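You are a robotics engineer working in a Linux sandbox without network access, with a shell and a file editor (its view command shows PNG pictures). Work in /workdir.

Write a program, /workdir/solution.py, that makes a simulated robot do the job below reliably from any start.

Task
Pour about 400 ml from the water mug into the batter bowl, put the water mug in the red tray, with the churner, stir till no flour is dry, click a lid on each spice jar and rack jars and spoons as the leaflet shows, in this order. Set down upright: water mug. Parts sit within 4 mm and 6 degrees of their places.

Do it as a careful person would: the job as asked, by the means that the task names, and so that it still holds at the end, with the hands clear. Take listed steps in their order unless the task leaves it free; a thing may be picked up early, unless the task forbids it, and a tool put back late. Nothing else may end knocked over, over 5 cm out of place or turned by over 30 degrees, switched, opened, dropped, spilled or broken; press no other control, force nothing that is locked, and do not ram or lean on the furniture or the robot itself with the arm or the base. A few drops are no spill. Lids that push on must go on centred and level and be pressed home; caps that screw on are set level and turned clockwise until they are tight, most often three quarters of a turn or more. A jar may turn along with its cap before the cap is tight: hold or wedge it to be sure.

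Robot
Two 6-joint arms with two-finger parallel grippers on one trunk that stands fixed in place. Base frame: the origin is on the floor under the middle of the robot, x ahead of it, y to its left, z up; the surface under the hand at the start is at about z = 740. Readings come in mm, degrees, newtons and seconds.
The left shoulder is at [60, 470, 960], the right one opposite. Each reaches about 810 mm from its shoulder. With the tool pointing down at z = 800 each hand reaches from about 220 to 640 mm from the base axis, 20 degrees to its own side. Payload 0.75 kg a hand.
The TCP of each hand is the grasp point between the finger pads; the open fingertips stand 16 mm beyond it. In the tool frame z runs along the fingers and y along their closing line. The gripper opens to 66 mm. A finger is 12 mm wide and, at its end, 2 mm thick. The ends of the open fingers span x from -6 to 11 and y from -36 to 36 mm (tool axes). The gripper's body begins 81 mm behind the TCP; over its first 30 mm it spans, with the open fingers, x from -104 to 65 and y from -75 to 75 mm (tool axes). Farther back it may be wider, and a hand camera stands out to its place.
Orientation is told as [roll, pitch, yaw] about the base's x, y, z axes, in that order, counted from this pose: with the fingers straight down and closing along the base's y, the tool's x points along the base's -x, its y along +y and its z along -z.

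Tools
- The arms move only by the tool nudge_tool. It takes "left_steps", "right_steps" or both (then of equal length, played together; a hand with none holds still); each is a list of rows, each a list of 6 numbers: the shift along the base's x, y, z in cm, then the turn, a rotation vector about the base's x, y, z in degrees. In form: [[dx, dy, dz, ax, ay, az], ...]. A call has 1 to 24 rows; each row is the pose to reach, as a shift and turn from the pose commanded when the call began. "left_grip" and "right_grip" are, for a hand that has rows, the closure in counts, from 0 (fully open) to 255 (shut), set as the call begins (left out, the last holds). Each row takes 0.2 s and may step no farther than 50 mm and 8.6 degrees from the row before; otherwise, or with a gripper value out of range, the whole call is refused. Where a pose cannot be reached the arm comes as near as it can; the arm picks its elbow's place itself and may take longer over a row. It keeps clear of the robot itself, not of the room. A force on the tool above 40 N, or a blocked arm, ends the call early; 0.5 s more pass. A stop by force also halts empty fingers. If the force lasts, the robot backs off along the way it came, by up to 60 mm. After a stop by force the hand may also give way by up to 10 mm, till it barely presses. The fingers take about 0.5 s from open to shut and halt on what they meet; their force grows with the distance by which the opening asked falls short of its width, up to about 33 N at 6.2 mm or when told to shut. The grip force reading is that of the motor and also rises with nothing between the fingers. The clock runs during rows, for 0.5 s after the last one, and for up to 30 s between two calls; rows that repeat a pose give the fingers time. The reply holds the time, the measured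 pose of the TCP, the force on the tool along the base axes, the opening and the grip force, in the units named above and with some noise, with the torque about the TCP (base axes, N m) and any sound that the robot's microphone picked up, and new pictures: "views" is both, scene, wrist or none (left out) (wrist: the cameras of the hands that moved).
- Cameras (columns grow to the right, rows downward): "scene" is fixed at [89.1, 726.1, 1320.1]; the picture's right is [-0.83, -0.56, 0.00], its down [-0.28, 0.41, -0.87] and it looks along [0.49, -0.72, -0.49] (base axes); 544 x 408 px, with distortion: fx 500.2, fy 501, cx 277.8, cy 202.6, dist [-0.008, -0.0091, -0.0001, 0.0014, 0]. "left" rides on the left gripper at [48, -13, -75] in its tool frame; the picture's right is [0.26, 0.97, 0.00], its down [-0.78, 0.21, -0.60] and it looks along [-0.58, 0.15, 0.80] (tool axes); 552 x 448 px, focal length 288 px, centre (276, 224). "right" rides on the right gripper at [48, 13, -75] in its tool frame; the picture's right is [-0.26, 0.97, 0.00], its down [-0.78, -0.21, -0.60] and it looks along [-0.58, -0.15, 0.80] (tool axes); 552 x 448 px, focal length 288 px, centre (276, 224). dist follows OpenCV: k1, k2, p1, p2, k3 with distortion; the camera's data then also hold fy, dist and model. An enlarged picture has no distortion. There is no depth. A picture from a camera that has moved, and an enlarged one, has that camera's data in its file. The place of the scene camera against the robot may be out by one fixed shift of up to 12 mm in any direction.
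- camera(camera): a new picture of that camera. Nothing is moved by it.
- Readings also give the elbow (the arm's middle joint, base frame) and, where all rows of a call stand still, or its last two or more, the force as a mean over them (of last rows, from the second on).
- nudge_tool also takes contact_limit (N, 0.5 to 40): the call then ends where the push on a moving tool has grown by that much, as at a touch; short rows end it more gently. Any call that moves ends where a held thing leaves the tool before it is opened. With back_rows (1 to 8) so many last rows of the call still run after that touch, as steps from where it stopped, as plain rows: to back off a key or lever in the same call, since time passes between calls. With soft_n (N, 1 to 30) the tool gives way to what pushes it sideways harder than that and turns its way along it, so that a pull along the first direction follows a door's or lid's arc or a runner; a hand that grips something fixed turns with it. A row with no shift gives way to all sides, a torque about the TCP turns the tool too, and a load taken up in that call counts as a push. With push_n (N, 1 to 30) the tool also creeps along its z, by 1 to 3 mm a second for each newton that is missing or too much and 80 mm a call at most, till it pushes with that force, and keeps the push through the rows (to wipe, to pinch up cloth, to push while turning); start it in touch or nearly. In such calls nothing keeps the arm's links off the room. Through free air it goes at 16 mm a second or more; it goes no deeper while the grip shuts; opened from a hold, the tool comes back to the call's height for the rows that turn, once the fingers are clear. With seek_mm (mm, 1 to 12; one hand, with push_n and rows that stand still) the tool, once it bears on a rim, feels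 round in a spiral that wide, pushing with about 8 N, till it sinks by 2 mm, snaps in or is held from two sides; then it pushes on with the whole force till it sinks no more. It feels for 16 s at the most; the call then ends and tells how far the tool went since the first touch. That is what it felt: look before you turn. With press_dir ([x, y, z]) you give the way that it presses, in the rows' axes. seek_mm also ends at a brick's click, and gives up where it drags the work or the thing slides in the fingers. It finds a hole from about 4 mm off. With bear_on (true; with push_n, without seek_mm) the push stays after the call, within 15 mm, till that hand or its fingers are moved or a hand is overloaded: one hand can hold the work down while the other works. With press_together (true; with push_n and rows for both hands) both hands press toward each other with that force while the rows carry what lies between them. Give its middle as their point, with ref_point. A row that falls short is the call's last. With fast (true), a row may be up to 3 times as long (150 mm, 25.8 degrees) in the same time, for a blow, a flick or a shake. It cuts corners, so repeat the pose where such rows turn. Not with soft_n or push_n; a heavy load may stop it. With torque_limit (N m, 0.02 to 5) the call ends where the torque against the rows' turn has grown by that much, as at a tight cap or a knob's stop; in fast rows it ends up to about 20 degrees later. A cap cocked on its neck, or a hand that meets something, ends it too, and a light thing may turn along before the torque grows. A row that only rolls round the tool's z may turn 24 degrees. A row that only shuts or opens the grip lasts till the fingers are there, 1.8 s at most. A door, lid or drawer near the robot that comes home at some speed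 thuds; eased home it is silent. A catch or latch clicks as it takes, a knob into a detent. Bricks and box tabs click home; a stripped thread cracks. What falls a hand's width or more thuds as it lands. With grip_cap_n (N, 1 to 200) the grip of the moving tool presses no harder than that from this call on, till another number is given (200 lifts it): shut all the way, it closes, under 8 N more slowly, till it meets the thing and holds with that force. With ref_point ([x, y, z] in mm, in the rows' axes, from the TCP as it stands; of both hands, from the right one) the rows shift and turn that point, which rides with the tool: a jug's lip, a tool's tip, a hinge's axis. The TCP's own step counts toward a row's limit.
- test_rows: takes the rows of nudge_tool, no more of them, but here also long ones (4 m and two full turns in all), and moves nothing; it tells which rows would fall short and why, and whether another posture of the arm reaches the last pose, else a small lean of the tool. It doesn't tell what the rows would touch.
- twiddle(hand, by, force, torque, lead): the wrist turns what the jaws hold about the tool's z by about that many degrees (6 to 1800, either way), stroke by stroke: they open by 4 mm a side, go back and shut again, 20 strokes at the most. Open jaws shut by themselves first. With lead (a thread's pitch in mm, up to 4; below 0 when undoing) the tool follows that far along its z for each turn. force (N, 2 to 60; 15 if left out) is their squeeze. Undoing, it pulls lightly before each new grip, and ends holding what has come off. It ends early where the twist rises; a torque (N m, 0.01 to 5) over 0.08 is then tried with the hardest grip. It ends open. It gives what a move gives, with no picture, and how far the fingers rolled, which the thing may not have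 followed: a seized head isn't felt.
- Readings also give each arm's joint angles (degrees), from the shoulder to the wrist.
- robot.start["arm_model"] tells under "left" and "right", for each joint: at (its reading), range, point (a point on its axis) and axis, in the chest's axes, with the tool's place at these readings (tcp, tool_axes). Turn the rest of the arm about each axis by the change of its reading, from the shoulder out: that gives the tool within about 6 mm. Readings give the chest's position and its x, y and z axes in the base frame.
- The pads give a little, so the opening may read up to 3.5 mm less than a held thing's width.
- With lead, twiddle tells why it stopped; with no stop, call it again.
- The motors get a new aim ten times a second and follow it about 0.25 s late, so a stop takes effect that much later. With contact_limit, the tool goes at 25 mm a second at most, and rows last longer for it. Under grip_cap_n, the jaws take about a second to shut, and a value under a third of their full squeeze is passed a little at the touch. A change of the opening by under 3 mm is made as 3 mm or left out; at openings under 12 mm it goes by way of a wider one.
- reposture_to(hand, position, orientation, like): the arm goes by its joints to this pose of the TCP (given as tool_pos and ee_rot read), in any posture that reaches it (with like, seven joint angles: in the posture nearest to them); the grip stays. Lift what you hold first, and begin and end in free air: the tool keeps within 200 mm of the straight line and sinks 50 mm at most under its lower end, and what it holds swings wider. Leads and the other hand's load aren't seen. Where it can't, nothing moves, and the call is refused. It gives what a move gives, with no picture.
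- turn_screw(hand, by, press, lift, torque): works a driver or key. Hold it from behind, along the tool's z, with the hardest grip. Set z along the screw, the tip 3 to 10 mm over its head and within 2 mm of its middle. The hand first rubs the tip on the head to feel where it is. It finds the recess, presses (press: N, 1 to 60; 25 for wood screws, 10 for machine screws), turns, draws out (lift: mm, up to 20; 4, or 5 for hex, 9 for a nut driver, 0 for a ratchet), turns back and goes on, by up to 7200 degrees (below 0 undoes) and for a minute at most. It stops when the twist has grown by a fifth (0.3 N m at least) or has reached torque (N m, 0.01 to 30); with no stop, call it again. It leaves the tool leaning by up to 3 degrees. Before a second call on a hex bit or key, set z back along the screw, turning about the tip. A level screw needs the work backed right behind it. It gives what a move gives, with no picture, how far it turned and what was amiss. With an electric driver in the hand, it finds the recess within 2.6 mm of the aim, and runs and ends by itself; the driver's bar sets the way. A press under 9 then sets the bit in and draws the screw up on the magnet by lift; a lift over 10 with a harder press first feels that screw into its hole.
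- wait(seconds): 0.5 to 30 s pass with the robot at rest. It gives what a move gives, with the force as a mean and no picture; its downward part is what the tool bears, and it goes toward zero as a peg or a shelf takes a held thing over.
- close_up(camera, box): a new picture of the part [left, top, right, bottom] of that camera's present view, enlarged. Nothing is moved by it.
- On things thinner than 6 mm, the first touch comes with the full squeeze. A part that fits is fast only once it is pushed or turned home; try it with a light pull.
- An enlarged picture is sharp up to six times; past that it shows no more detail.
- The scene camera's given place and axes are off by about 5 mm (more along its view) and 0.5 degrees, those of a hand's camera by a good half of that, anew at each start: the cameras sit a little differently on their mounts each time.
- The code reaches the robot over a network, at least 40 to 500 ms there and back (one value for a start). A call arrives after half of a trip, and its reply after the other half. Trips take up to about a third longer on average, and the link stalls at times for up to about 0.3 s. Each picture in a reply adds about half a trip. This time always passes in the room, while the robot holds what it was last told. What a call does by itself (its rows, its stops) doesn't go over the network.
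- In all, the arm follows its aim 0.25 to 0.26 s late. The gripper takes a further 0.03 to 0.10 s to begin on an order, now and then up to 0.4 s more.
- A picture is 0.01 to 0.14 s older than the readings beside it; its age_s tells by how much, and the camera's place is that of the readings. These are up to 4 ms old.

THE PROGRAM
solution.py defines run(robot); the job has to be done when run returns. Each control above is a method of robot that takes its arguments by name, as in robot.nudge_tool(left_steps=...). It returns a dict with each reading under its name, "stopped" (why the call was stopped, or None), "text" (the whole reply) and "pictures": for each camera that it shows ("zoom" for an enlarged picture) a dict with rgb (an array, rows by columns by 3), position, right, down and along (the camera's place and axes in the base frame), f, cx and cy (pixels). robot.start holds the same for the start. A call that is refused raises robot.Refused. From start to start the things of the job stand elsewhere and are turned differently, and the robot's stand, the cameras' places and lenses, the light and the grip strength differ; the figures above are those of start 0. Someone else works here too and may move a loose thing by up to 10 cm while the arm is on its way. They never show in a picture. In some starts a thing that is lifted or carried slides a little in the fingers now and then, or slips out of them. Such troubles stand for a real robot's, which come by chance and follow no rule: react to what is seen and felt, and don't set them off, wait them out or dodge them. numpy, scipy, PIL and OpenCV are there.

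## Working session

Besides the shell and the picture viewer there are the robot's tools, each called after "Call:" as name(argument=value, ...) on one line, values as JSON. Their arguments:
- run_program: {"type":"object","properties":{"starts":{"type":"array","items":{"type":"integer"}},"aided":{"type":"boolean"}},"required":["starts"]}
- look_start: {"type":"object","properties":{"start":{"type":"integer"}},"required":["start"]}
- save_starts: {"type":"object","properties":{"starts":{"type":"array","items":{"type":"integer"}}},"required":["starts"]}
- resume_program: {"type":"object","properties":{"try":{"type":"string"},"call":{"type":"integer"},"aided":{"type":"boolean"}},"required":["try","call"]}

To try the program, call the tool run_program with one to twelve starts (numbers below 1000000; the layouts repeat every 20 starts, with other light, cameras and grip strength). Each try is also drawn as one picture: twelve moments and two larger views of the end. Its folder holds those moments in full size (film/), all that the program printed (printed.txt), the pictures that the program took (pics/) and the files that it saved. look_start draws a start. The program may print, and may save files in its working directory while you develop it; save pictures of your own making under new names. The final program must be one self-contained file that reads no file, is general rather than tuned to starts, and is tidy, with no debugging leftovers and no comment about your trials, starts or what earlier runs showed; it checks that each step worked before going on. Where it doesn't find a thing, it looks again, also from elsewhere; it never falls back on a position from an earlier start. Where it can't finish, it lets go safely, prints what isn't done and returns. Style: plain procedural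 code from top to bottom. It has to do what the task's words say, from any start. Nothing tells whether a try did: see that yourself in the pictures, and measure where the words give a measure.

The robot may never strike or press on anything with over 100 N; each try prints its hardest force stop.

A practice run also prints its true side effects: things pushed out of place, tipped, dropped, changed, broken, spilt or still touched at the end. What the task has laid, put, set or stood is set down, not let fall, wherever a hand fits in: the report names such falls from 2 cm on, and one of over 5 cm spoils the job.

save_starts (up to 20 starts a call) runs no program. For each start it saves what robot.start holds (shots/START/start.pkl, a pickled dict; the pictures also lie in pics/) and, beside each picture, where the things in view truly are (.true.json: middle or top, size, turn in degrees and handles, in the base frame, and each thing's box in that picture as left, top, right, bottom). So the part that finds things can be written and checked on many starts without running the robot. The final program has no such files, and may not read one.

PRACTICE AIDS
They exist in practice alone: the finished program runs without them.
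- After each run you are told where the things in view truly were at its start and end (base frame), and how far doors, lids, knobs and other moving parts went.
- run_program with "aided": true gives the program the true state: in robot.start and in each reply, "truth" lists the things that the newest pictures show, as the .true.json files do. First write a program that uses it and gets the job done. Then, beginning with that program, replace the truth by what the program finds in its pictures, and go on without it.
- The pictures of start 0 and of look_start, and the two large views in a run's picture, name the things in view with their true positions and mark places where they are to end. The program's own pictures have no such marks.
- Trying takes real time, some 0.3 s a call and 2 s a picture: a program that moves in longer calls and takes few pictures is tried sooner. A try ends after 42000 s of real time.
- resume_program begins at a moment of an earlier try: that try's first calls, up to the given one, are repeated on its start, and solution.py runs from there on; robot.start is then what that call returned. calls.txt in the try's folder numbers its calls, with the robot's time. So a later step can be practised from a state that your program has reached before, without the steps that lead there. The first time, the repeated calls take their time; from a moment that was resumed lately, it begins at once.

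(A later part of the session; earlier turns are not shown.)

```bash
cd /workdir && cat parts/f_hands.py parts/i_run.py
```

```text
# ---------------------------------------------------------------- handling
# A hold is how the tool takes a thing, in the thing's frame. A site is where a thing stands or is
# to stand; its yaw is None where any will do. A stance is a hand with a hold at a site.

HOVER = 85.0
LIFT = 35.0
ROUND = ('lid', 'capped')
EASY_COST, RESTAGE_COST = 7.0, 4.0


def make_hold(pad, axes, depth, opening, gaps, cost, **more):
    """The pads meet at `pad`, `depth` beyond the TCP; `gaps` is the range of the opening when they hold.

    The squeeze drives a tapering thing along its x by `creep`.
    """
    return Record(**{'point': np.array(pad) - depth * axes[:, 2], 'axes': axes, 'away': -HOVER * axes[:, 2],
                     'opening': opening, 'gaps': gaps, 'cost': cost, 'creep': 0, **more})


def round_holds(kind):
    for tilt in (0, 10, 20, 28, 35, 42, 49, 56):
        lowest = 8 * np.cos(np.radians(tilt)) + 6 * np.sin(np.radians(tilt)) + 2.5
        pad, depth = (lowest, 8) if kind == 'lid' else (CAPPED_HEIGHT - 7, 6)
        yield make_hold(pad * UP, tool_axes(0, tilt), depth, 57, (44, 50), tilt / (9 if kind == 'lid' else 13))


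def spoon_holds():
    """At the root of the handle, with the fingers level: leaning sideways would roll the spoon."""
    for (facing, pad, creep), lean in product(((180, (16, 0, 21), -1.4), (0, (22, 0, 22.5), -0.6)), (0, 10, 20, 30, 40, -15)):
        yield make_hold(pad, tool_axes(facing, lean), 6, 32, (9, 26), (lean / 16) ** 2, creep=creep)


def rack_holds():
    """At the wall between the first two holes of the front row, with the fingertips just clear of their floors."""
    for lean, sideways in product((10, 20, 30, 40), (0, 8, 15)):
        axes = turn([0, sideways, 0]) @ tool_axes(90, lean)
        yield make_hold((-23, -28, RACK_FLOOR + 2.5 + abs(axes[2]) @ [6, 16, 7]), axes, 9, 31, (14, 25), lean / 15 + sideways / 5)


def mug_holds():
    """One finger inside the rim and one outside, opposite the lip that pours and well aside of the handle."""
    for side, tilt, aside in product((1, -1), (14, 20, 26, 31, 36, 42, 50), (*range(-115, -24, 10), *range(25, 116, 10))):
        lip = rot_z(aside + 180)
        yield make_hold(lip @ [-38, 0, MUG_HEIGHT - 6.5], lip @ tool_axes(90 * side, tilt), 0, 30, (1.2, 11), (tilt / 18) ** 2,
                        away=55 * UP, lip=lip, side=side)


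HOLDS = {
    'lid': list(round_holds('lid')), 'capped': list(round_holds('capped')),
    'spoon': list(spoon_holds()), 'mug': list(mug_holds()), 'rack': list(rack_holds()),
    'churner': [make_hold((-66, 0, 13.5), tool_axes(180, tilt), 6, 40, (11, 18), abs(tilt) / 8) for tilt in (0, -12, 12, 24)],
}


def make_site(origin, yaw=None, support=None):
    return Record(origin=origin, yaw=yaw, support=support)


def site_of(thing):
    return make_site(thing.origin, None if thing.kind in ROUND else yaw_of(thing), thing.support)


def work_pose(stance, origin=None, yaw=None):
    spin = rot_z(stance.yaw if yaw is None else yaw)
    return (stance.site.origin if origin is None else origin) + spin @ stance.hold.point, spin @ stance.hold.axes


def room_for(stance, thing):
    """The clearance on the way in and out of a stance; none if the arm cannot go that way."""
    point, axes = work_pose(stance)
    there = posed(thing, stance.site.origin, rot_z(stance.yaw))
    shifts = [t * there.axes @ stance.hold.away for t in (1, 0.6, 0.3, 0.12, 0)] + [t * LIFT * UP for t in (0.4, 1)]
    path = [joints_for(stance.hand, point + shift, axes) for shift in shifts]
    bends = np.array(path)[:, 4] * np.sign(path[0][4])
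    if max(map(strain, path)) == np.inf or bends.min() < 4 or abs(np.diff(path, axis=0)).max() > 50:
        return 0
    body, fingers = arm_points(stance.hand, path, stance.hold.opening)
    if thing.kind in ('mug', 'spoon') and stance.site.origin is not thing.origin:
        fingers = np.r_[fingers, to_world(there, bulk_points(thing)) + 4 * UP]
    if fingers[:, 2].min() < TABLE + 1:
        return 0
    return min(clearance(body, known_things(thing) + [there]), body[:, 2].min() - TABLE - 3,
               clearance(fingers, known_things(thing, stance.site.support)))


def best_stance(hand, thing, hold, site, bound=np.inf):
    """The easiest way for a hand to bring a hold to a site, if one costs less than the bound."""
    yaws = [site.yaw]
    if site.yaw is None:
        swerves = np.arange(-135, 136, 15) if hold.axes[2, 2] < -0.999 else np.arange(-64, 65, 8)
        yaws = azimuth_to(hand, site.origin) - forward(hold.axes) + swerves
    stances = [Record(hand=hand, hold=hold, site=site, yaw=yaw) for yaw in yaws]
    for stance in stances:
        stance.cost = strain(joints_for(hand, *work_pose(stance)))
    best = None
    for stance in sorted(stances, key=lambda stance: stance.cost):
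        room = room_for(stance, thing) if stance.cost < bound else 0
        stance.cost += max(0, 12 - room) ** 2 / 16
        if room > 1.5 and stance.cost < bound:
            best, bound = stance, stance.cost
    return best


def stances_at(thing, site, holds):
    """All hands and holds that work at a site, the easiest first."""
    stances = [best_stance(hand, thing, hold, site) for hand in SIDE for hold in holds
               if apart(SHOULDER[hand], site.origin) < 800]
    return sorted(filter(None, stances), key=lambda stance: stance.cost + stance.hold.cost)


def best_move(thing, stances, site):
    """Of these stances, the one whose hold serves best at another site too: cost and both stances."""
    best = (np.inf, None, None)
    for stance in stances:
        cost = stance.cost + stance.hold.cost
        other = cost < best[0] and best_stance(stance.hand, thing, stance.hold, site, best[0] - cost)
        if other:
            best = (cost + other.cost, stance, other)
    return best


def free_sites(thing, hands):
    """Bare places for a thing that these hands reach with ease, those near it first."""
    spots = table_grid(25).reshape(-1, 3)
    spots = spots[(spots[:, 0] > STAND_FRONT + 80) & (spots[:, 0] < 640) & (abs(spots[:, 1] + 90) < 520)]
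    room = np.min([side_distance(other, spots) - 45 * (other.kind == 'rack') for other in known_things(thing)], axis=0)
    room -= length(bulk_points(thing)[:, :2]).max()
    cost = length(spots - thing.origin) / 150 + np.maximum(0, 45 - room) / 12 + 99 * (room < 14)
    for hand in hands:
        reach = length((spots - SHOULDER[hand])[:, :2])
        cost += np.maximum(0, reach - 530) / 25 + np.maximum(0, 400 - reach) / 50
    chosen = []
    for number in np.argsort(cost)[:min(np.sum(cost < 99), 120)]:
        if len(chosen) < 10 and all(apart(spots[number], spot) > 40 for spot in chosen):
            chosen.append(spots[number])
    turns = (180, 135, -135, 90, -90) if thing.kind == 'spoon' else (None,)
    return [make_site(spot, angle and azimuth_to(hands[-1], spot) + angle) for spot in chosen for angle in turns]


def plan_route(thing, goal, restage_cost):
    """The first move of the easiest route to a goal, which may lead by way of a free site."""
    holds = HOLDS[thing.kind]
    picks = stances_at(thing, site_of(thing), holds)
    best = best_move(thing, picks, goal)
    if picks and best[0] > (EASY_COST if apart(thing.origin, goal.origin) > 20 else 3 * EASY_COST):
        puts = stances_at(thing, goal, holds)
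        for site in free_sites(thing, [picks[0].hand, puts[0].hand]) if puts else ():
            cost, pick, put = best_move(thing, picks[:10], site)
            if cost + restage_cost < best[0]:
                cost += restage_cost + best_move(thing, puts[:8], site)[0]
                best = min(best, (cost, pick, put), key=lambda move: move[0])
    return best[1:]


def held_pose(hand):
    point, axes = tool_pose(hand)
    grasp = state.arms[hand].grasp
    return point + axes @ grasp.origin, axes @ grasp.axes


def carry_pose(hand, origin, axes):
    """The tool pose that gives the load this pose."""
    grasp = state.arms[hand].grasp
    return origin - axes @ grasp.axes.T @ grasp.origin, axes @ grasp.axes.T


def note_grasp(hand, origin, axes):
    """Keep a pose as the load's, in the tool's frame."""
    point, tool = tool_pose(hand)
    state.arms[hand].grasp = Record(origin=(origin - point) @ tool, axes=tool.T @ axes)


def holding(hand):
    arm = state.arms[hand]
    return arm.pick.hold.gaps[0] < arm.gap < arm.pick.hold.gaps[1]


def check_load(hand, spread=None):
    """Make sure that the load is still there. Given a spread, measure how a lid sits in the fingers, if its top shows."""
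    arm = state.arms[hand]
    if not holding(hand):
        raise Trouble('the %s is not in the fingers' % arm.load.name)
    eye = to_local(arm.grasp, arm.mount[0])
    if spread and unit(eye - BULK[arm.load.kind][0][5] * UP)[2] > 0.21:
        view = take_view(hand)
        view.free = view.past_fingers
        fit = sight(view, posed(arm.load, *held_pose(hand)), spread, (20, 10, 5, 3), arm.pick.hold.point)
        if fit and fit.match > 0.6:
            note_grasp(hand, fit.origin, fit.axes)


def grip(thing, stance):
    """Look at a thing, go to it and shut the fingers on it."""
    hand, hold, arm = stance.hand, stance.hold, state.arms[stance.hand]

    def pose(share):
        yaw = stance.yaw if thing.kind in ROUND else yaw_of(thing)
        point, axes = work_pose(stance, thing.origin, yaw)
        return point + share * rot_z(yaw) @ hold.away, axes

    set_gap(hand, hold.opening)
    inspect(hand, thing, *pose(0))
    travel(hand, joints_for(hand, *pose(1)))
    slide(hand, *pose(0.4))
    view = take_view(hand)
    fit = sight(view, thing, (4, 4, 1, 0, 0, 3), (12, 6, 3))
    if fit and fit.shown > 0.4 and fit.match < 0.35:
        lose(thing)
    if thing.kind in ROUND and unit(view.place - at(thing.origin, BULK[thing.kind][0][5]))[2] > 0.7:
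        measure(view, thing)
    slide(hand, *pose(0), speed=0.6)
    settle(hand, *pose(0), 1.0, 1.3)
    set_gap(hand, 0)
    arm.pick = stance
    if not holding(hand):
        set_gap(hand, hold.opening)
        slide(hand, *pose(1))
        lose(thing)
    if thing.kind in ROUND:
        thing.axes = rot_z(stance.yaw)
    stance.site, stance.yaw = site_of(thing), yaw_of(thing)
    arm.load, thing.status = thing, 'held'
    point, axes = tool_pose(hand)
    off_centre = (point + 6 * axes[:, 2] - pose(0)[0] - 6 * pose(0)[1][:, 2]) @ axes[:, 1]
    pushed = 0 if thing.kind in ('mug', 'rack') else off_centre * axes[:, 1]
    note_grasp(hand, to_world(thing, (hold.creep, 0, 0)) + pushed, thing.axes)


def pick_up(thing, stance):
    hand = stance.hand
    grip(thing, stance)
    point, axes = tool_pose(hand)
    slide(hand, point + LIFT * UP, axes, 0.5)
    check_load(hand, (4, 4, 0.5, 0, 0, 0) if thing.kind in ROUND else None)


def fetch(thing, goal):
    """Take a thing so that it can go to a goal, setting it down on the way if need be. Gives the stance there."""
    for restage_cost in (RESTAGE_COST, 3 * RESTAGE_COST, np.inf):
        pick, put = plan_route(thing, goal, restage_cost)
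        if not pick:
            raise Trouble('no hand can bring the %s to its place' % thing.name)
        pick_up(thing, pick)
        if put.site is goal:
            return put
        set_down(put)


def hover(stance, origin, height):
    """Bring the load over a place."""
    hand, axes = stance.hand, rot_z(stance.yaw)
    travel(hand, joints_for(hand, *carry_pose(hand, origin + max(height, LIFT) * UP, axes)))
    check_load(hand)
    slide(hand, *carry_pose(hand, origin + height * UP, axes), speed=0.6)


def centre(stance, origin, across):
    hand = stance.hand
    settle(hand, *carry_pose(hand, origin, rot_z(stance.yaw)), across, 2.0, state.arms[hand].grasp.origin)


def lower(stance, origin, top, bottom):
    """Step the load down between two heights over a place till something bears it. Gives its height then."""
    hand, since = stance.hand, state.arms[stance.hand].q
    sticking = 2.5 + (apart(origin, SHOULDER[hand]) / 380) ** 2
    for height in np.linspace(top, bottom, 1 + int(np.ceil((top - bottom) / 3.5))):
        step_to(hand, *carry_pose(hand, origin + height * UP, rot_z(stance.yaw)), True, since)
        reached = held_pose(hand)[0][2] - origin[2]
        if reached > height + sticking:
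            break
    return reached


def let_go(stance, opening=None):
    """Open the fingers and back away. The load stays at the height of the stance's site."""
    hand, arm = stance.hand, state.arms[stance.hand]
    thing, (origin, axes) = arm.load, held_pose(hand)
    thing.origin, thing.axes = at(origin, stance.site.origin[2] - TABLE), rot_z(heading(axes[:, 0]))
    thing.support, thing.status, arm.load = stance.site.support, 'known', None
    loosen(thing, 3, 5)
    if thing.kind == 'mug':
        set_gap(hand, arm.gap + 6)
    set_gap(hand, opening or stance.hold.opening)
    point, axes = tool_pose(hand)
    slide(hand, point + 0.8 * rot_z(stance.yaw) @ stance.hold.away, axes, 0.7)


def set_down(stance):
    """Stand the load on the table, the tray or the floor of a slot."""
    origin = aim = stance.site.origin
    hover(stance, origin, 16)
    for _ in range(3):
        centre(stance, aim + 14 * UP, 1.0)
        height = lower(stance, aim, 9, -0.5)
        miss = (held_pose(stance.hand)[0] - origin) * [1, 1, 0]
        if height < 6 and length(miss) < (1.8 if stance.site.support and state.arms[stance.hand].load.kind == 'spoon' else 4):
            break
        aim = aim - 0.6 * miss
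    let_go(stance)


def insert(stance, origin, mouth):
    """Lower the load to its seat through a mouth this high over it, feeling round if it lands on the edge."""
    hover(stance, origin, mouth + 7)
    rings = [(0, 0)] + [(1.8, angle) for angle in range(0, 360, 90)] + [(3.5, angle) for angle in range(45, 405, 60)]
    for radius, angle in rings:
        aim = origin + radius * direction(stance.yaw + angle)
        centre(stance, aim + (mouth + 5) * UP, 0.7)
        if lower(stance, aim, mouth + 1, mouth - 9) < mouth - 3.5:
            return lower(stance, aim, max(mouth - 12, -2), -2)
    raise Trouble('the %s does not go in' % state.arms[stance.hand].load.name)


def put_aside(hand):
    """Set the load down where it was taken, or else on a free site."""
    arm = state.arms[hand]
    thing, source = arm.load, arm.pick.site
    taken = source.support or clearance(source.origin + bulk_points(thing) @ rot_z(arm.pick.yaw).T, known_things()) < -4
    stances = (best_stance(hand, thing, arm.pick.hold, site) for site in (free_sites(thing, [hand]) if taken else ()))
    set_down(next(filter(None, stances), arm.pick))


# ------------------------------------------------------------------ the job

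def need(*things):
    for thing in things:
        if thing.status != 'known':
            raise Trouble('the %s has not been found' % thing.name)


def recover():
    """After trouble: back off, find what is lost and empty the hands."""
    for hand, arm in state.arms.items():
        if arm.load and not holding(hand):
            arm.load.origin = at(held_pose(hand)[0], 0)
            arm.load.status, arm.load = 'lost', None
        point, axes = tool_pose(hand)
        if point[2] < TABLE + (260 if arm.load else 180):
            if not arm.load and arm.gap < 10:
                set_gap(hand, 25)
            swing(hand, raised(hand, arm.q, point[2] - TABLE + 45), 0.5)
        if arm.load and arm.load.kind in ('mug', 'churner'):
            put_aside(hand)
    find_lost()
    for hand, arm in state.arms.items():
        if arm.load:
            put_aside(hand)


def attempt(what, tries, step, *things):
    """Work at a step till it holds. True if it does."""
    for _ in range(tries):
        try:
            if state.troubled:
                recover()
                state.troubled = False
            step(*things)
            return True
        except Trouble as trouble:
            print('While trying to %s: %s.' % (what, trouble))
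            state.troubled = True
    state.undone.append(what)
    return False


def withdraw():
    for hand in SIDE:
        park(hand)


def run(robot):
    state.leaflet, state.water, state.pours, state.troubled, state.undone = None, None, 0, False, []
    start_arms(robot)
    list_things()
    if attempt('find the things', 2, survey):
        attempt('pour the water', 5, pour)
        if state.pours:
            attempt('put the mug in the tray', 4, mug_to_tray)
        attempt('stir the batter', 5, stir)
        jars = [the(name) for name in SPICES]
        for jar in sorted(jars, key=lambda jar: -jar.origin[1]):
            attempt('close the %s jar' % jar.name, 5, close_jar, jar)
        attempt('draw the rack near', 4, draw_rack_near)
        for jar in jars:
            attempt('rack the %s jar' % jar.name, 5, rack_jar, jar)
        for spoon, slot in zip(sorted(things_of('spoon'), key=lambda spoon: spoon.origin[0]), SLOTS):
            attempt('rack %s' % spoon.name, 6, rack_spoon, spoon, slot)
    attempt('take the hands away', 3, withdraw)
    print('Not done: %s.' % '; '.join(state.undone) if state.undone else 'All done.')
```

```bash
cd /workdir && cat parts/h_spices.py parts/dbg.py exp/dry.py
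```

```text
# ---------------------------------------------------------------- the spices

LID_SEAT = CAPPED_HEIGHT - LID_HEIGHT
RACK_REACH = 730.0  # the farthest from the shoulder that a jar can be put in a hole with ease
RACK_SHIFT, RACK_TURN = 41.0, 8.0  # the most that the rack may be drawn out of its place
SPOON_FOOT = np.array([-30.0, 0, 0])


def press(hand, forces, snaps):
    """Press down harder and harder till a snap is heard. True if it was."""
    rest = state.arms[hand].aim_q
    for force in forces:
        if state.snaps == snaps:
            bear_down(hand, force, rest)
    bear_down(hand, 0, rest)
    return state.snaps > snaps


def press_lid(jar):
    """Press a lid that rests on its jar home with the tips of the shut fingers. True if it snapped."""
    stances = stances_at(jar, site_of(jar), HOLDS['capped'])
    if not stances:
        raise Trouble('no hand reaches the %s jar' % jar.name)
    hand, (point, axes) = stances[0].hand, work_pose(stances[0])
    inspect(hand, jar, point, axes)
    tip = np.array([6.0 if axes[2, 2] > -0.999 else 0.0, 0, 16])
    point, snaps = jar.origin + CAPPED_HEIGHT * UP - axes @ tip, state.snaps
    set_gap(hand, 0)
    travel(hand, joints_for(hand, point + 30 * UP, axes))
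    slide(hand, point + 6 * UP, axes, 0.6)
    settle(hand, point + 6 * UP, axes, 1.0, 2.0, tip)
    for height in (3, 0, -1.5):
        step_to(hand, point + height * UP, axes, in_touch=True)
    snapped = press(hand, (12, 20, 27, 33), snaps)
    slide(hand, point + 40 * UP, axes)
    return snapped


def choose_lid(goal):
    """The leftmost lid that can be brought to a jar, as the jars are closed from the left."""
    for lid in sorted(things_of('lid'), key=lambda lid: -lid.origin[1]):
        if lid.status == 'known' and plan_route(lid, goal, RESTAGE_COST)[0]:
            return lid
    raise Trouble('no lid can be brought to the jar')


def close_jar(jar):
    need(jar)
    if jar.kind == 'jar':
        goal = make_site(jar.origin + LID_SEAT * UP, None, jar)
        lid = choose_lid(goal)
        put = fetch(lid, goal)
        inspect(put.hand, jar, *work_pose(put))
        check_load(put.hand, (3, 1, 1.5, 0, 2, 0))
        snaps = state.snaps
        insert(put, jar.origin + LID_SEAT * UP, 10.5)
        jar.snapped = press(put.hand, (7, 13, 18), snaps)
        jar.origin, jar.kind = at(held_pose(put.hand)[0], 0), 'capped'
        let_go(put)
        lid.status = 'used'
        loosen(jar, 3, 5)
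    if not jar.snapped:
        jar.snapped = press_lid(jar)
    if not jar.snapped:
        raise Trouble('the lid of the %s jar has not snapped on' % jar.name)


def rack_site(place, yaw=None):
    rack = the('rack')
    return make_site(to_world(rack, np.r_[place, RACK_FLOOR]), yaw, rack)


def farthest_hole(rack):
    return max((to_world(rack, np.r_[hole, 0]) for hole in HOLES.values()), key=lambda hole: apart(hole, SHOULDER['right']))


def pick_cost(spoon, angle):
    """How hard a spoon is to take after a turn about its foot. A handle toward the arm is best."""
    foot = to_world(spoon, SPOON_FOOT)
    site = make_site(foot + rot_z(angle) @ (spoon.origin - foot), yaw_of(spoon) + angle)
    costs = [stance.cost + stance.hold.cost for stance in stances_at(spoon, site, HOLDS['spoon'])]
    return min(costs + [20]) + abs(wrap(site.yaw - 180 - azimuth_to(nearer_hand(foot), foot))) / 90


def push_path(spoon, angle):
    """The joint path on which the tips of the shut fingers turn a spoon about its foot, if there is room for one."""
    foot = to_world(spoon, SPOON_FOOT)
    hand = nearer_hand(foot)
    angles = np.linspace(-38 * np.sign(angle), angle - 19 * np.sign(angle), 9)
    tips = [at(foot + 66 * direction(yaw_of(spoon) + a), 15) for a in angles]
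    tips = [tips[0] + height * UP for height in (50, 30, 12)] + tips + [tips[-1] + height * UP for height in (20, 50)]
    for tilt in range(10, 60, 4):
        axes = tool_axes(azimuth_to(hand, foot), tilt)
        path = [joints_for(hand, tip - 16 * axes[:, 2], axes) for tip in tips]
        if max(map(strain, path)) < 2 and clearance(np.concatenate(arm_points(hand, path, 0)), known_things(spoon)) > 5:
            return path


def turn_within_reach(spoon):
    """Push the handle of a far spoon round, where that makes it much easier to take."""
    hand = nearer_hand(spoon.origin)
    for _ in range(0 if spoon.support else 3):
        angles = [angle for angle in (-70, -50, -30, 30, 50, 70) if push_path(spoon, angle)]
        angle = min(angles + [0], key=lambda angle: pick_cost(spoon, angle) + (3 if angle else 0))
        if pick_cost(spoon, 0) > 20 and angles:
            angle = min(angles, key=lambda angle: pick_cost(spoon, angle))
        if not angle:
            return
        path = push_path(spoon, angle)
        set_gap(hand, FULL_GAP)
        inspect(hand, spoon, *tool_pose(hand, path[7]))
        path = push_path(spoon, angle) or path
        set_gap(hand, 0)
        travel(hand, path[0])
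        follow(hand, path[1:])
        spoon.status = 'lost'
        find_lost()
        need(spoon)


def move_away(thing):
    """Put a thing that is in the way on a free site."""
    if thing.kind == 'spoon':
        turn_within_reach(thing)
    picks = stances_at(thing, site_of(thing), HOLDS[thing.kind])
    moves = [best_move(thing, picks[:10], site) for site in free_sites(thing, ['right'])[:15]]
    _, pick, put = min(moves, key=lambda move: move[0], default=(0, None, None))
    if not pick:
        raise Trouble('the %s cannot be moved out of the way' % thing.name)
    pick_up(thing, pick)
    set_down(put)


def draw_rack_near():
    """If a hole is too far off, slide the rack a little toward the right arm, held by the wall between two holes."""
    rack = the('rack')
    need(rack)
    excess = apart(farthest_hole(rack), SHOULDER['right']) - RACK_REACH
    if excess < 8 or apart(rack.origin, rack.home.origin) > RACK_SHIFT - 8:
        return
    toward = direction(azimuth_to('right', farthest_hole(rack)) + 180)
    shift = rack.origin + excess * toward - rack.home.origin
    origin = rack.home.origin + shift * min(1, RACK_SHIFT / length(shift))
    goals = [posed(rack, origin, rot_z(angle) @ rack.axes) for angle in np.linspace(0, RACK_TURN, 9)]
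    goal = min(goals, key=lambda goal: max(apart(farthest_hole(goal), SHOULDER['right']), RACK_REACH + 1))

    def drag():
        return best_move(rack, stances_at(rack, site_of(rack), HOLDS['rack']), make_site(goal.origin, yaw_of(goal)))

    wrist = to_world(goal, (0, -110, 0))
    for thing in sorted(known_things(), key=lambda thing: apart(thing.origin, wrist)):
        if thing.kind in ('capped', 'spoon') and not thing.support:
            in_front = side_distance(goal, to_world(thing, bulk_points(thing))).min() < 10
            if in_front or (apart(thing.origin, wrist) < 130 and drag()[0] > 9):
                move_away(thing)
    _, pick, put = drag()
    if not pick:
        raise Trouble('no hand can take hold of the rack')
    grip(rack, pick)
    try:
        slide(pick.hand, *carry_pose(pick.hand, goal.origin, goal.axes), speed=0.25, in_touch=True)
    except Trouble:
        let_go(put)
        lose(rack)
    let_go(put)
    loosen(rack, 10, 10)
    inspect(pick.hand, rack, *work_pose(put))


def rack_jar(jar):
    rack = the('rack')
    need(jar, rack)
    if jar.kind != 'capped' or not jar.snapped:
        raise Trouble('the %s jar is not closed' % jar.name)
    if jar.support is rack and apart(jar.origin, rack_site(HOLES[jar.name]).origin) < 5:
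        return
    put = fetch(jar, rack_site(HOLES[jar.name]))
    inspect(put.hand, rack, *work_pose(put))
    check_load(put.hand, (3, 1, 1.5, 0, 2, 0))
    put.site = rack_site(HOLES[jar.name])
    height = insert(put, put.site.origin, RACK_TOP - RACK_FLOOR)
    if height > 7:
        raise Trouble('the %s jar sticks in its hole' % jar.name)
    let_go(put, 54)
    inspect(put.hand, jar, *work_pose(put))
    if apart(jar.origin, put.site.origin) > 5:
        raise Trouble('the %s jar does not stand in its hole' % jar.name)


def slot_site(slot):
    return rack_site(slot, yaw_of(the('rack')) - 90)


def lies_in(spoon, slot):
    goal = slot_site(slot)
    return spoon.support is the('rack') and apart(spoon.origin, goal.origin) < 2.6 and abs(wrap(yaw_of(spoon) - goal.yaw)) < 4


def rack_spoon(spoon, slot):
    rack = the('rack')
    need(spoon, rack)
    if lies_in(spoon, slot):
        return
    turn_within_reach(spoon)
    put = fetch(spoon, slot_site(slot))
    inspect(put.hand, rack, *work_pose(put))
    put.site = slot_site(slot)
    put.yaw = put.site.yaw
    set_down(put)
    inspect(put.hand, spoon, *work_pose(put))
    if not lies_in(spoon, slot):
        raise Trouble('%s is off the middle of its slot' % spoon.name)



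# ---- development harness
import pickle, time, traceback, os, sys
np.set_printoptions(precision=1, suppress=True, linewidth=200)
LOG = []
DBG = open('dbg.txt', 'w', buffering=1) if os.getcwd().startswith('/workdir/runs') else sys.stdout
def D(*a): print('[%d]' % getattr(getattr(state, 'robot', None), 'n', 0), *['%.1f' % x if isinstance(x, (float, np.floating)) else x for x in a], file=DBG)
class Proxy:
    def __init__(s, r, n=0): s._r = r; s.start = r.start; s.Refused = r.Refused; s.n = n; s.truth = []; s.last = None; s.t = 0
    def __getattr__(s, name):
        f = getattr(s._r, name)
        def g(**k):
            try: r = f(**k)
            except s.Refused as e: s.n += 1; D('REFUSED', name, str(e)[:200]); LOG.append((name, k, None)); raise
            s.n += 1; d = dict(r); s.t = r.get('t', s.t)
            if 'left_tool_pos' in r: s.last = r
            if r.get('truth') and d.get('pictures'): s.truth = r['truth']
            if d.get('pictures'):
                d['pictures'] = {c: dict(p, rgb=cv2.imencode('.png', np.ascontiguousarray(p['rgb']))[1]) for c, p in d['pictures'].items()}
            extra = [l for l in r['text'].split('\n') if not l.startswith(('t:', 'left_', 'right_', 'chest', 'picture', 'truth', 'left joints', 'right joints', 'stops so far')) and l.strip()]
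            if extra and name != 'camera' and name != 'close_up': D('TEXT', ' / '.join(extra)[:300])
            LOG.append((name, k, d)); return r
        return g
def dump(): pickle.dump((dict(state.robot.start), LOG), open('log.pkl', 'wb'))
def checkpoint(tag):
    d = {k: v for k, v in vars(state).items() if k not in ('robot',)}
    pickle.dump((state.robot.n, d), open('ck_%d.pkl' % state.robot.n, 'wb'))
def restore(robot, path):
    n, d = pickle.load(open('/workdir/runs/' + path + '.pkl', 'rb')); vars(state).update(d); state.robot = Proxy(robot, n)
def F(h): return np.array(state.robot.last[h + '_wrist_force'])
def S(s): return '%s tilt%d sw%d c%.1f r%d' % (s.hand[0], np.degrees(np.arccos(-s.hold.axes[2, 2])) + .5, wrap(forward(work_pose(s)[1]) - azimuth_to(s.hand, s.site.origin)), s.cost, apart(s.site.origin, SHOULDER[s.hand]))
def TR(thing):
    w = {'capped': thing.name, 'jar': thing.name}.get(thing.kind, thing.kind); T = [t for t in state.robot.truth if w in t['name'] and 'centre' in t]
    if not T: return ''
    t = min(T, key=lambda t: apart(t['centre'], thing.origin)); return 'TRUE %s yaw %s tilt %s z %s' % (t['centre'], t['yaw'], t.get('tilt'), t.get('foot_top_z'))
def hook(name, before=None, after=None):
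    f = globals()[name]
    def g(*a, **k):
        pre = before(*a, **k) if before else None
        r = f(*a, **k)
        if after: after(pre, r, *a, **k)
        return r
    globals()[name] = g
def rel(s, o): p, a = held_pose(s.hand); return np.r_[(p - o) @ rot_z(s.yaw), np.degrees(a[:2, 2] @ rot_z(s.yaw)[:2, :2])]
_sight = sight
def sight(view, thing, spread, reaches=(8, 4, 2.5), *a):
    fit = _sight(view, thing, spread, reaches, *a)
    if reaches[0] > 8: D('  sight', thing.name, fit and 'match %.2f shown %.2f' % (fit.match, fit.shown), fit and to_local(thing, fit.origin), fit and turn_vector(thing.axes.T @ fit.axes), 'd', length(view.place - thing.origin))
    return fit
hook('match_rim', None, lambda p, r, v, o, *a: D('  rim', r[0], r[1] - o))
hook('water_line', None, lambda p, r, v, m: D('  level', r[0], '%.3f' % r[1], water_up_to(r[0])))
hook('grip', lambda t, s: D('GRIP', t.name, S(s)), lambda p, r, t, s: D('  gap', state.arms[s.hand].gap, 'off', state.arms[s.hand].grasp.origin + s.hold.axes.T @ s.hold.point, F(s.hand)))
hook('hover', lambda s, o, h: D('PUT', state.arms[s.hand].load.name, S(s)))
hook('lower', lambda s, o, a, b: rel(s, o), lambda p, r, s, o, a, b: D('  lower', a, b, p, '->', rel(s, o), F(s.hand)))
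hook('bear_down', None, lambda p, r, h, f, rest: D('  bear', f, tool_pose(h)[0][2] - TABLE, F(h), state.arms[h].gap))
hook('dry_flour', None, lambda p, r, h: D('  dry %.4f' % r))
hook('find_in', None, lambda p, r, v: D('FIND', len(v), [(t.name, t.status) for t in state.things if t.status in ('lost', 'missing')]))
hook('inspect', None, lambda p, r, h, t, *a: D('  seen', t.name, t.origin[:2], yaw_of(t), TR(t)))
hook('survey', None, lambda p, r: D('SURVEY', [(t.name, t.status) for t in state.things if t.status != 'known'], [a.errors[:6] for a in state.arms.values()]))
hook('attempt', lambda w, *a: (checkpoint(w), D('=====', w, 'sim', state.robot.t, 'cpu', time.process_time())))
_print = print
def print(*a, **k):
    if 'file' in k: return _print(*a, **k)
    D('!!!', *a)
    if a[0].startswith(('Not', 'All')): _print(*a)
_run = run
def run(robot):
    try: main(robot)
    except Exception: D(traceback.format_exc()[-1200:]); _print('CRASH')
    D('END sim', state.robot.t, 'cpu', time.process_time()); dump()
def main(robot): _run(Proxy(robot))
# dry variant: the mug is only measured, the churner stays above the flour
SWITCH = open('/workdir/dev_switch').read()
def pour():
    D('water', water_in_mug()); s = mug_stance(); D('mug stance', S(s), s.nearer); look_at_tray()
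def swirl(hand):
    follow(hand, joint_path(hand, stir_poses(hand, [(56, a, 110) for a in np.arange(0, 720, 360 / 14)]), state.arms[hand].q), in_touch=True)
_dry = dry_flour
def dry_flour(hand): _dry(hand); return 0
hook('push_path', None, lambda p, r, s, a: None)
hook('turn_within_reach', lambda s: (s.origin.copy(), yaw_of(s)), lambda p, r, s: D('  turned', s.name, p[0][:2], p[1], '->', s.origin[:2], yaw_of(s), TR(s)))
```

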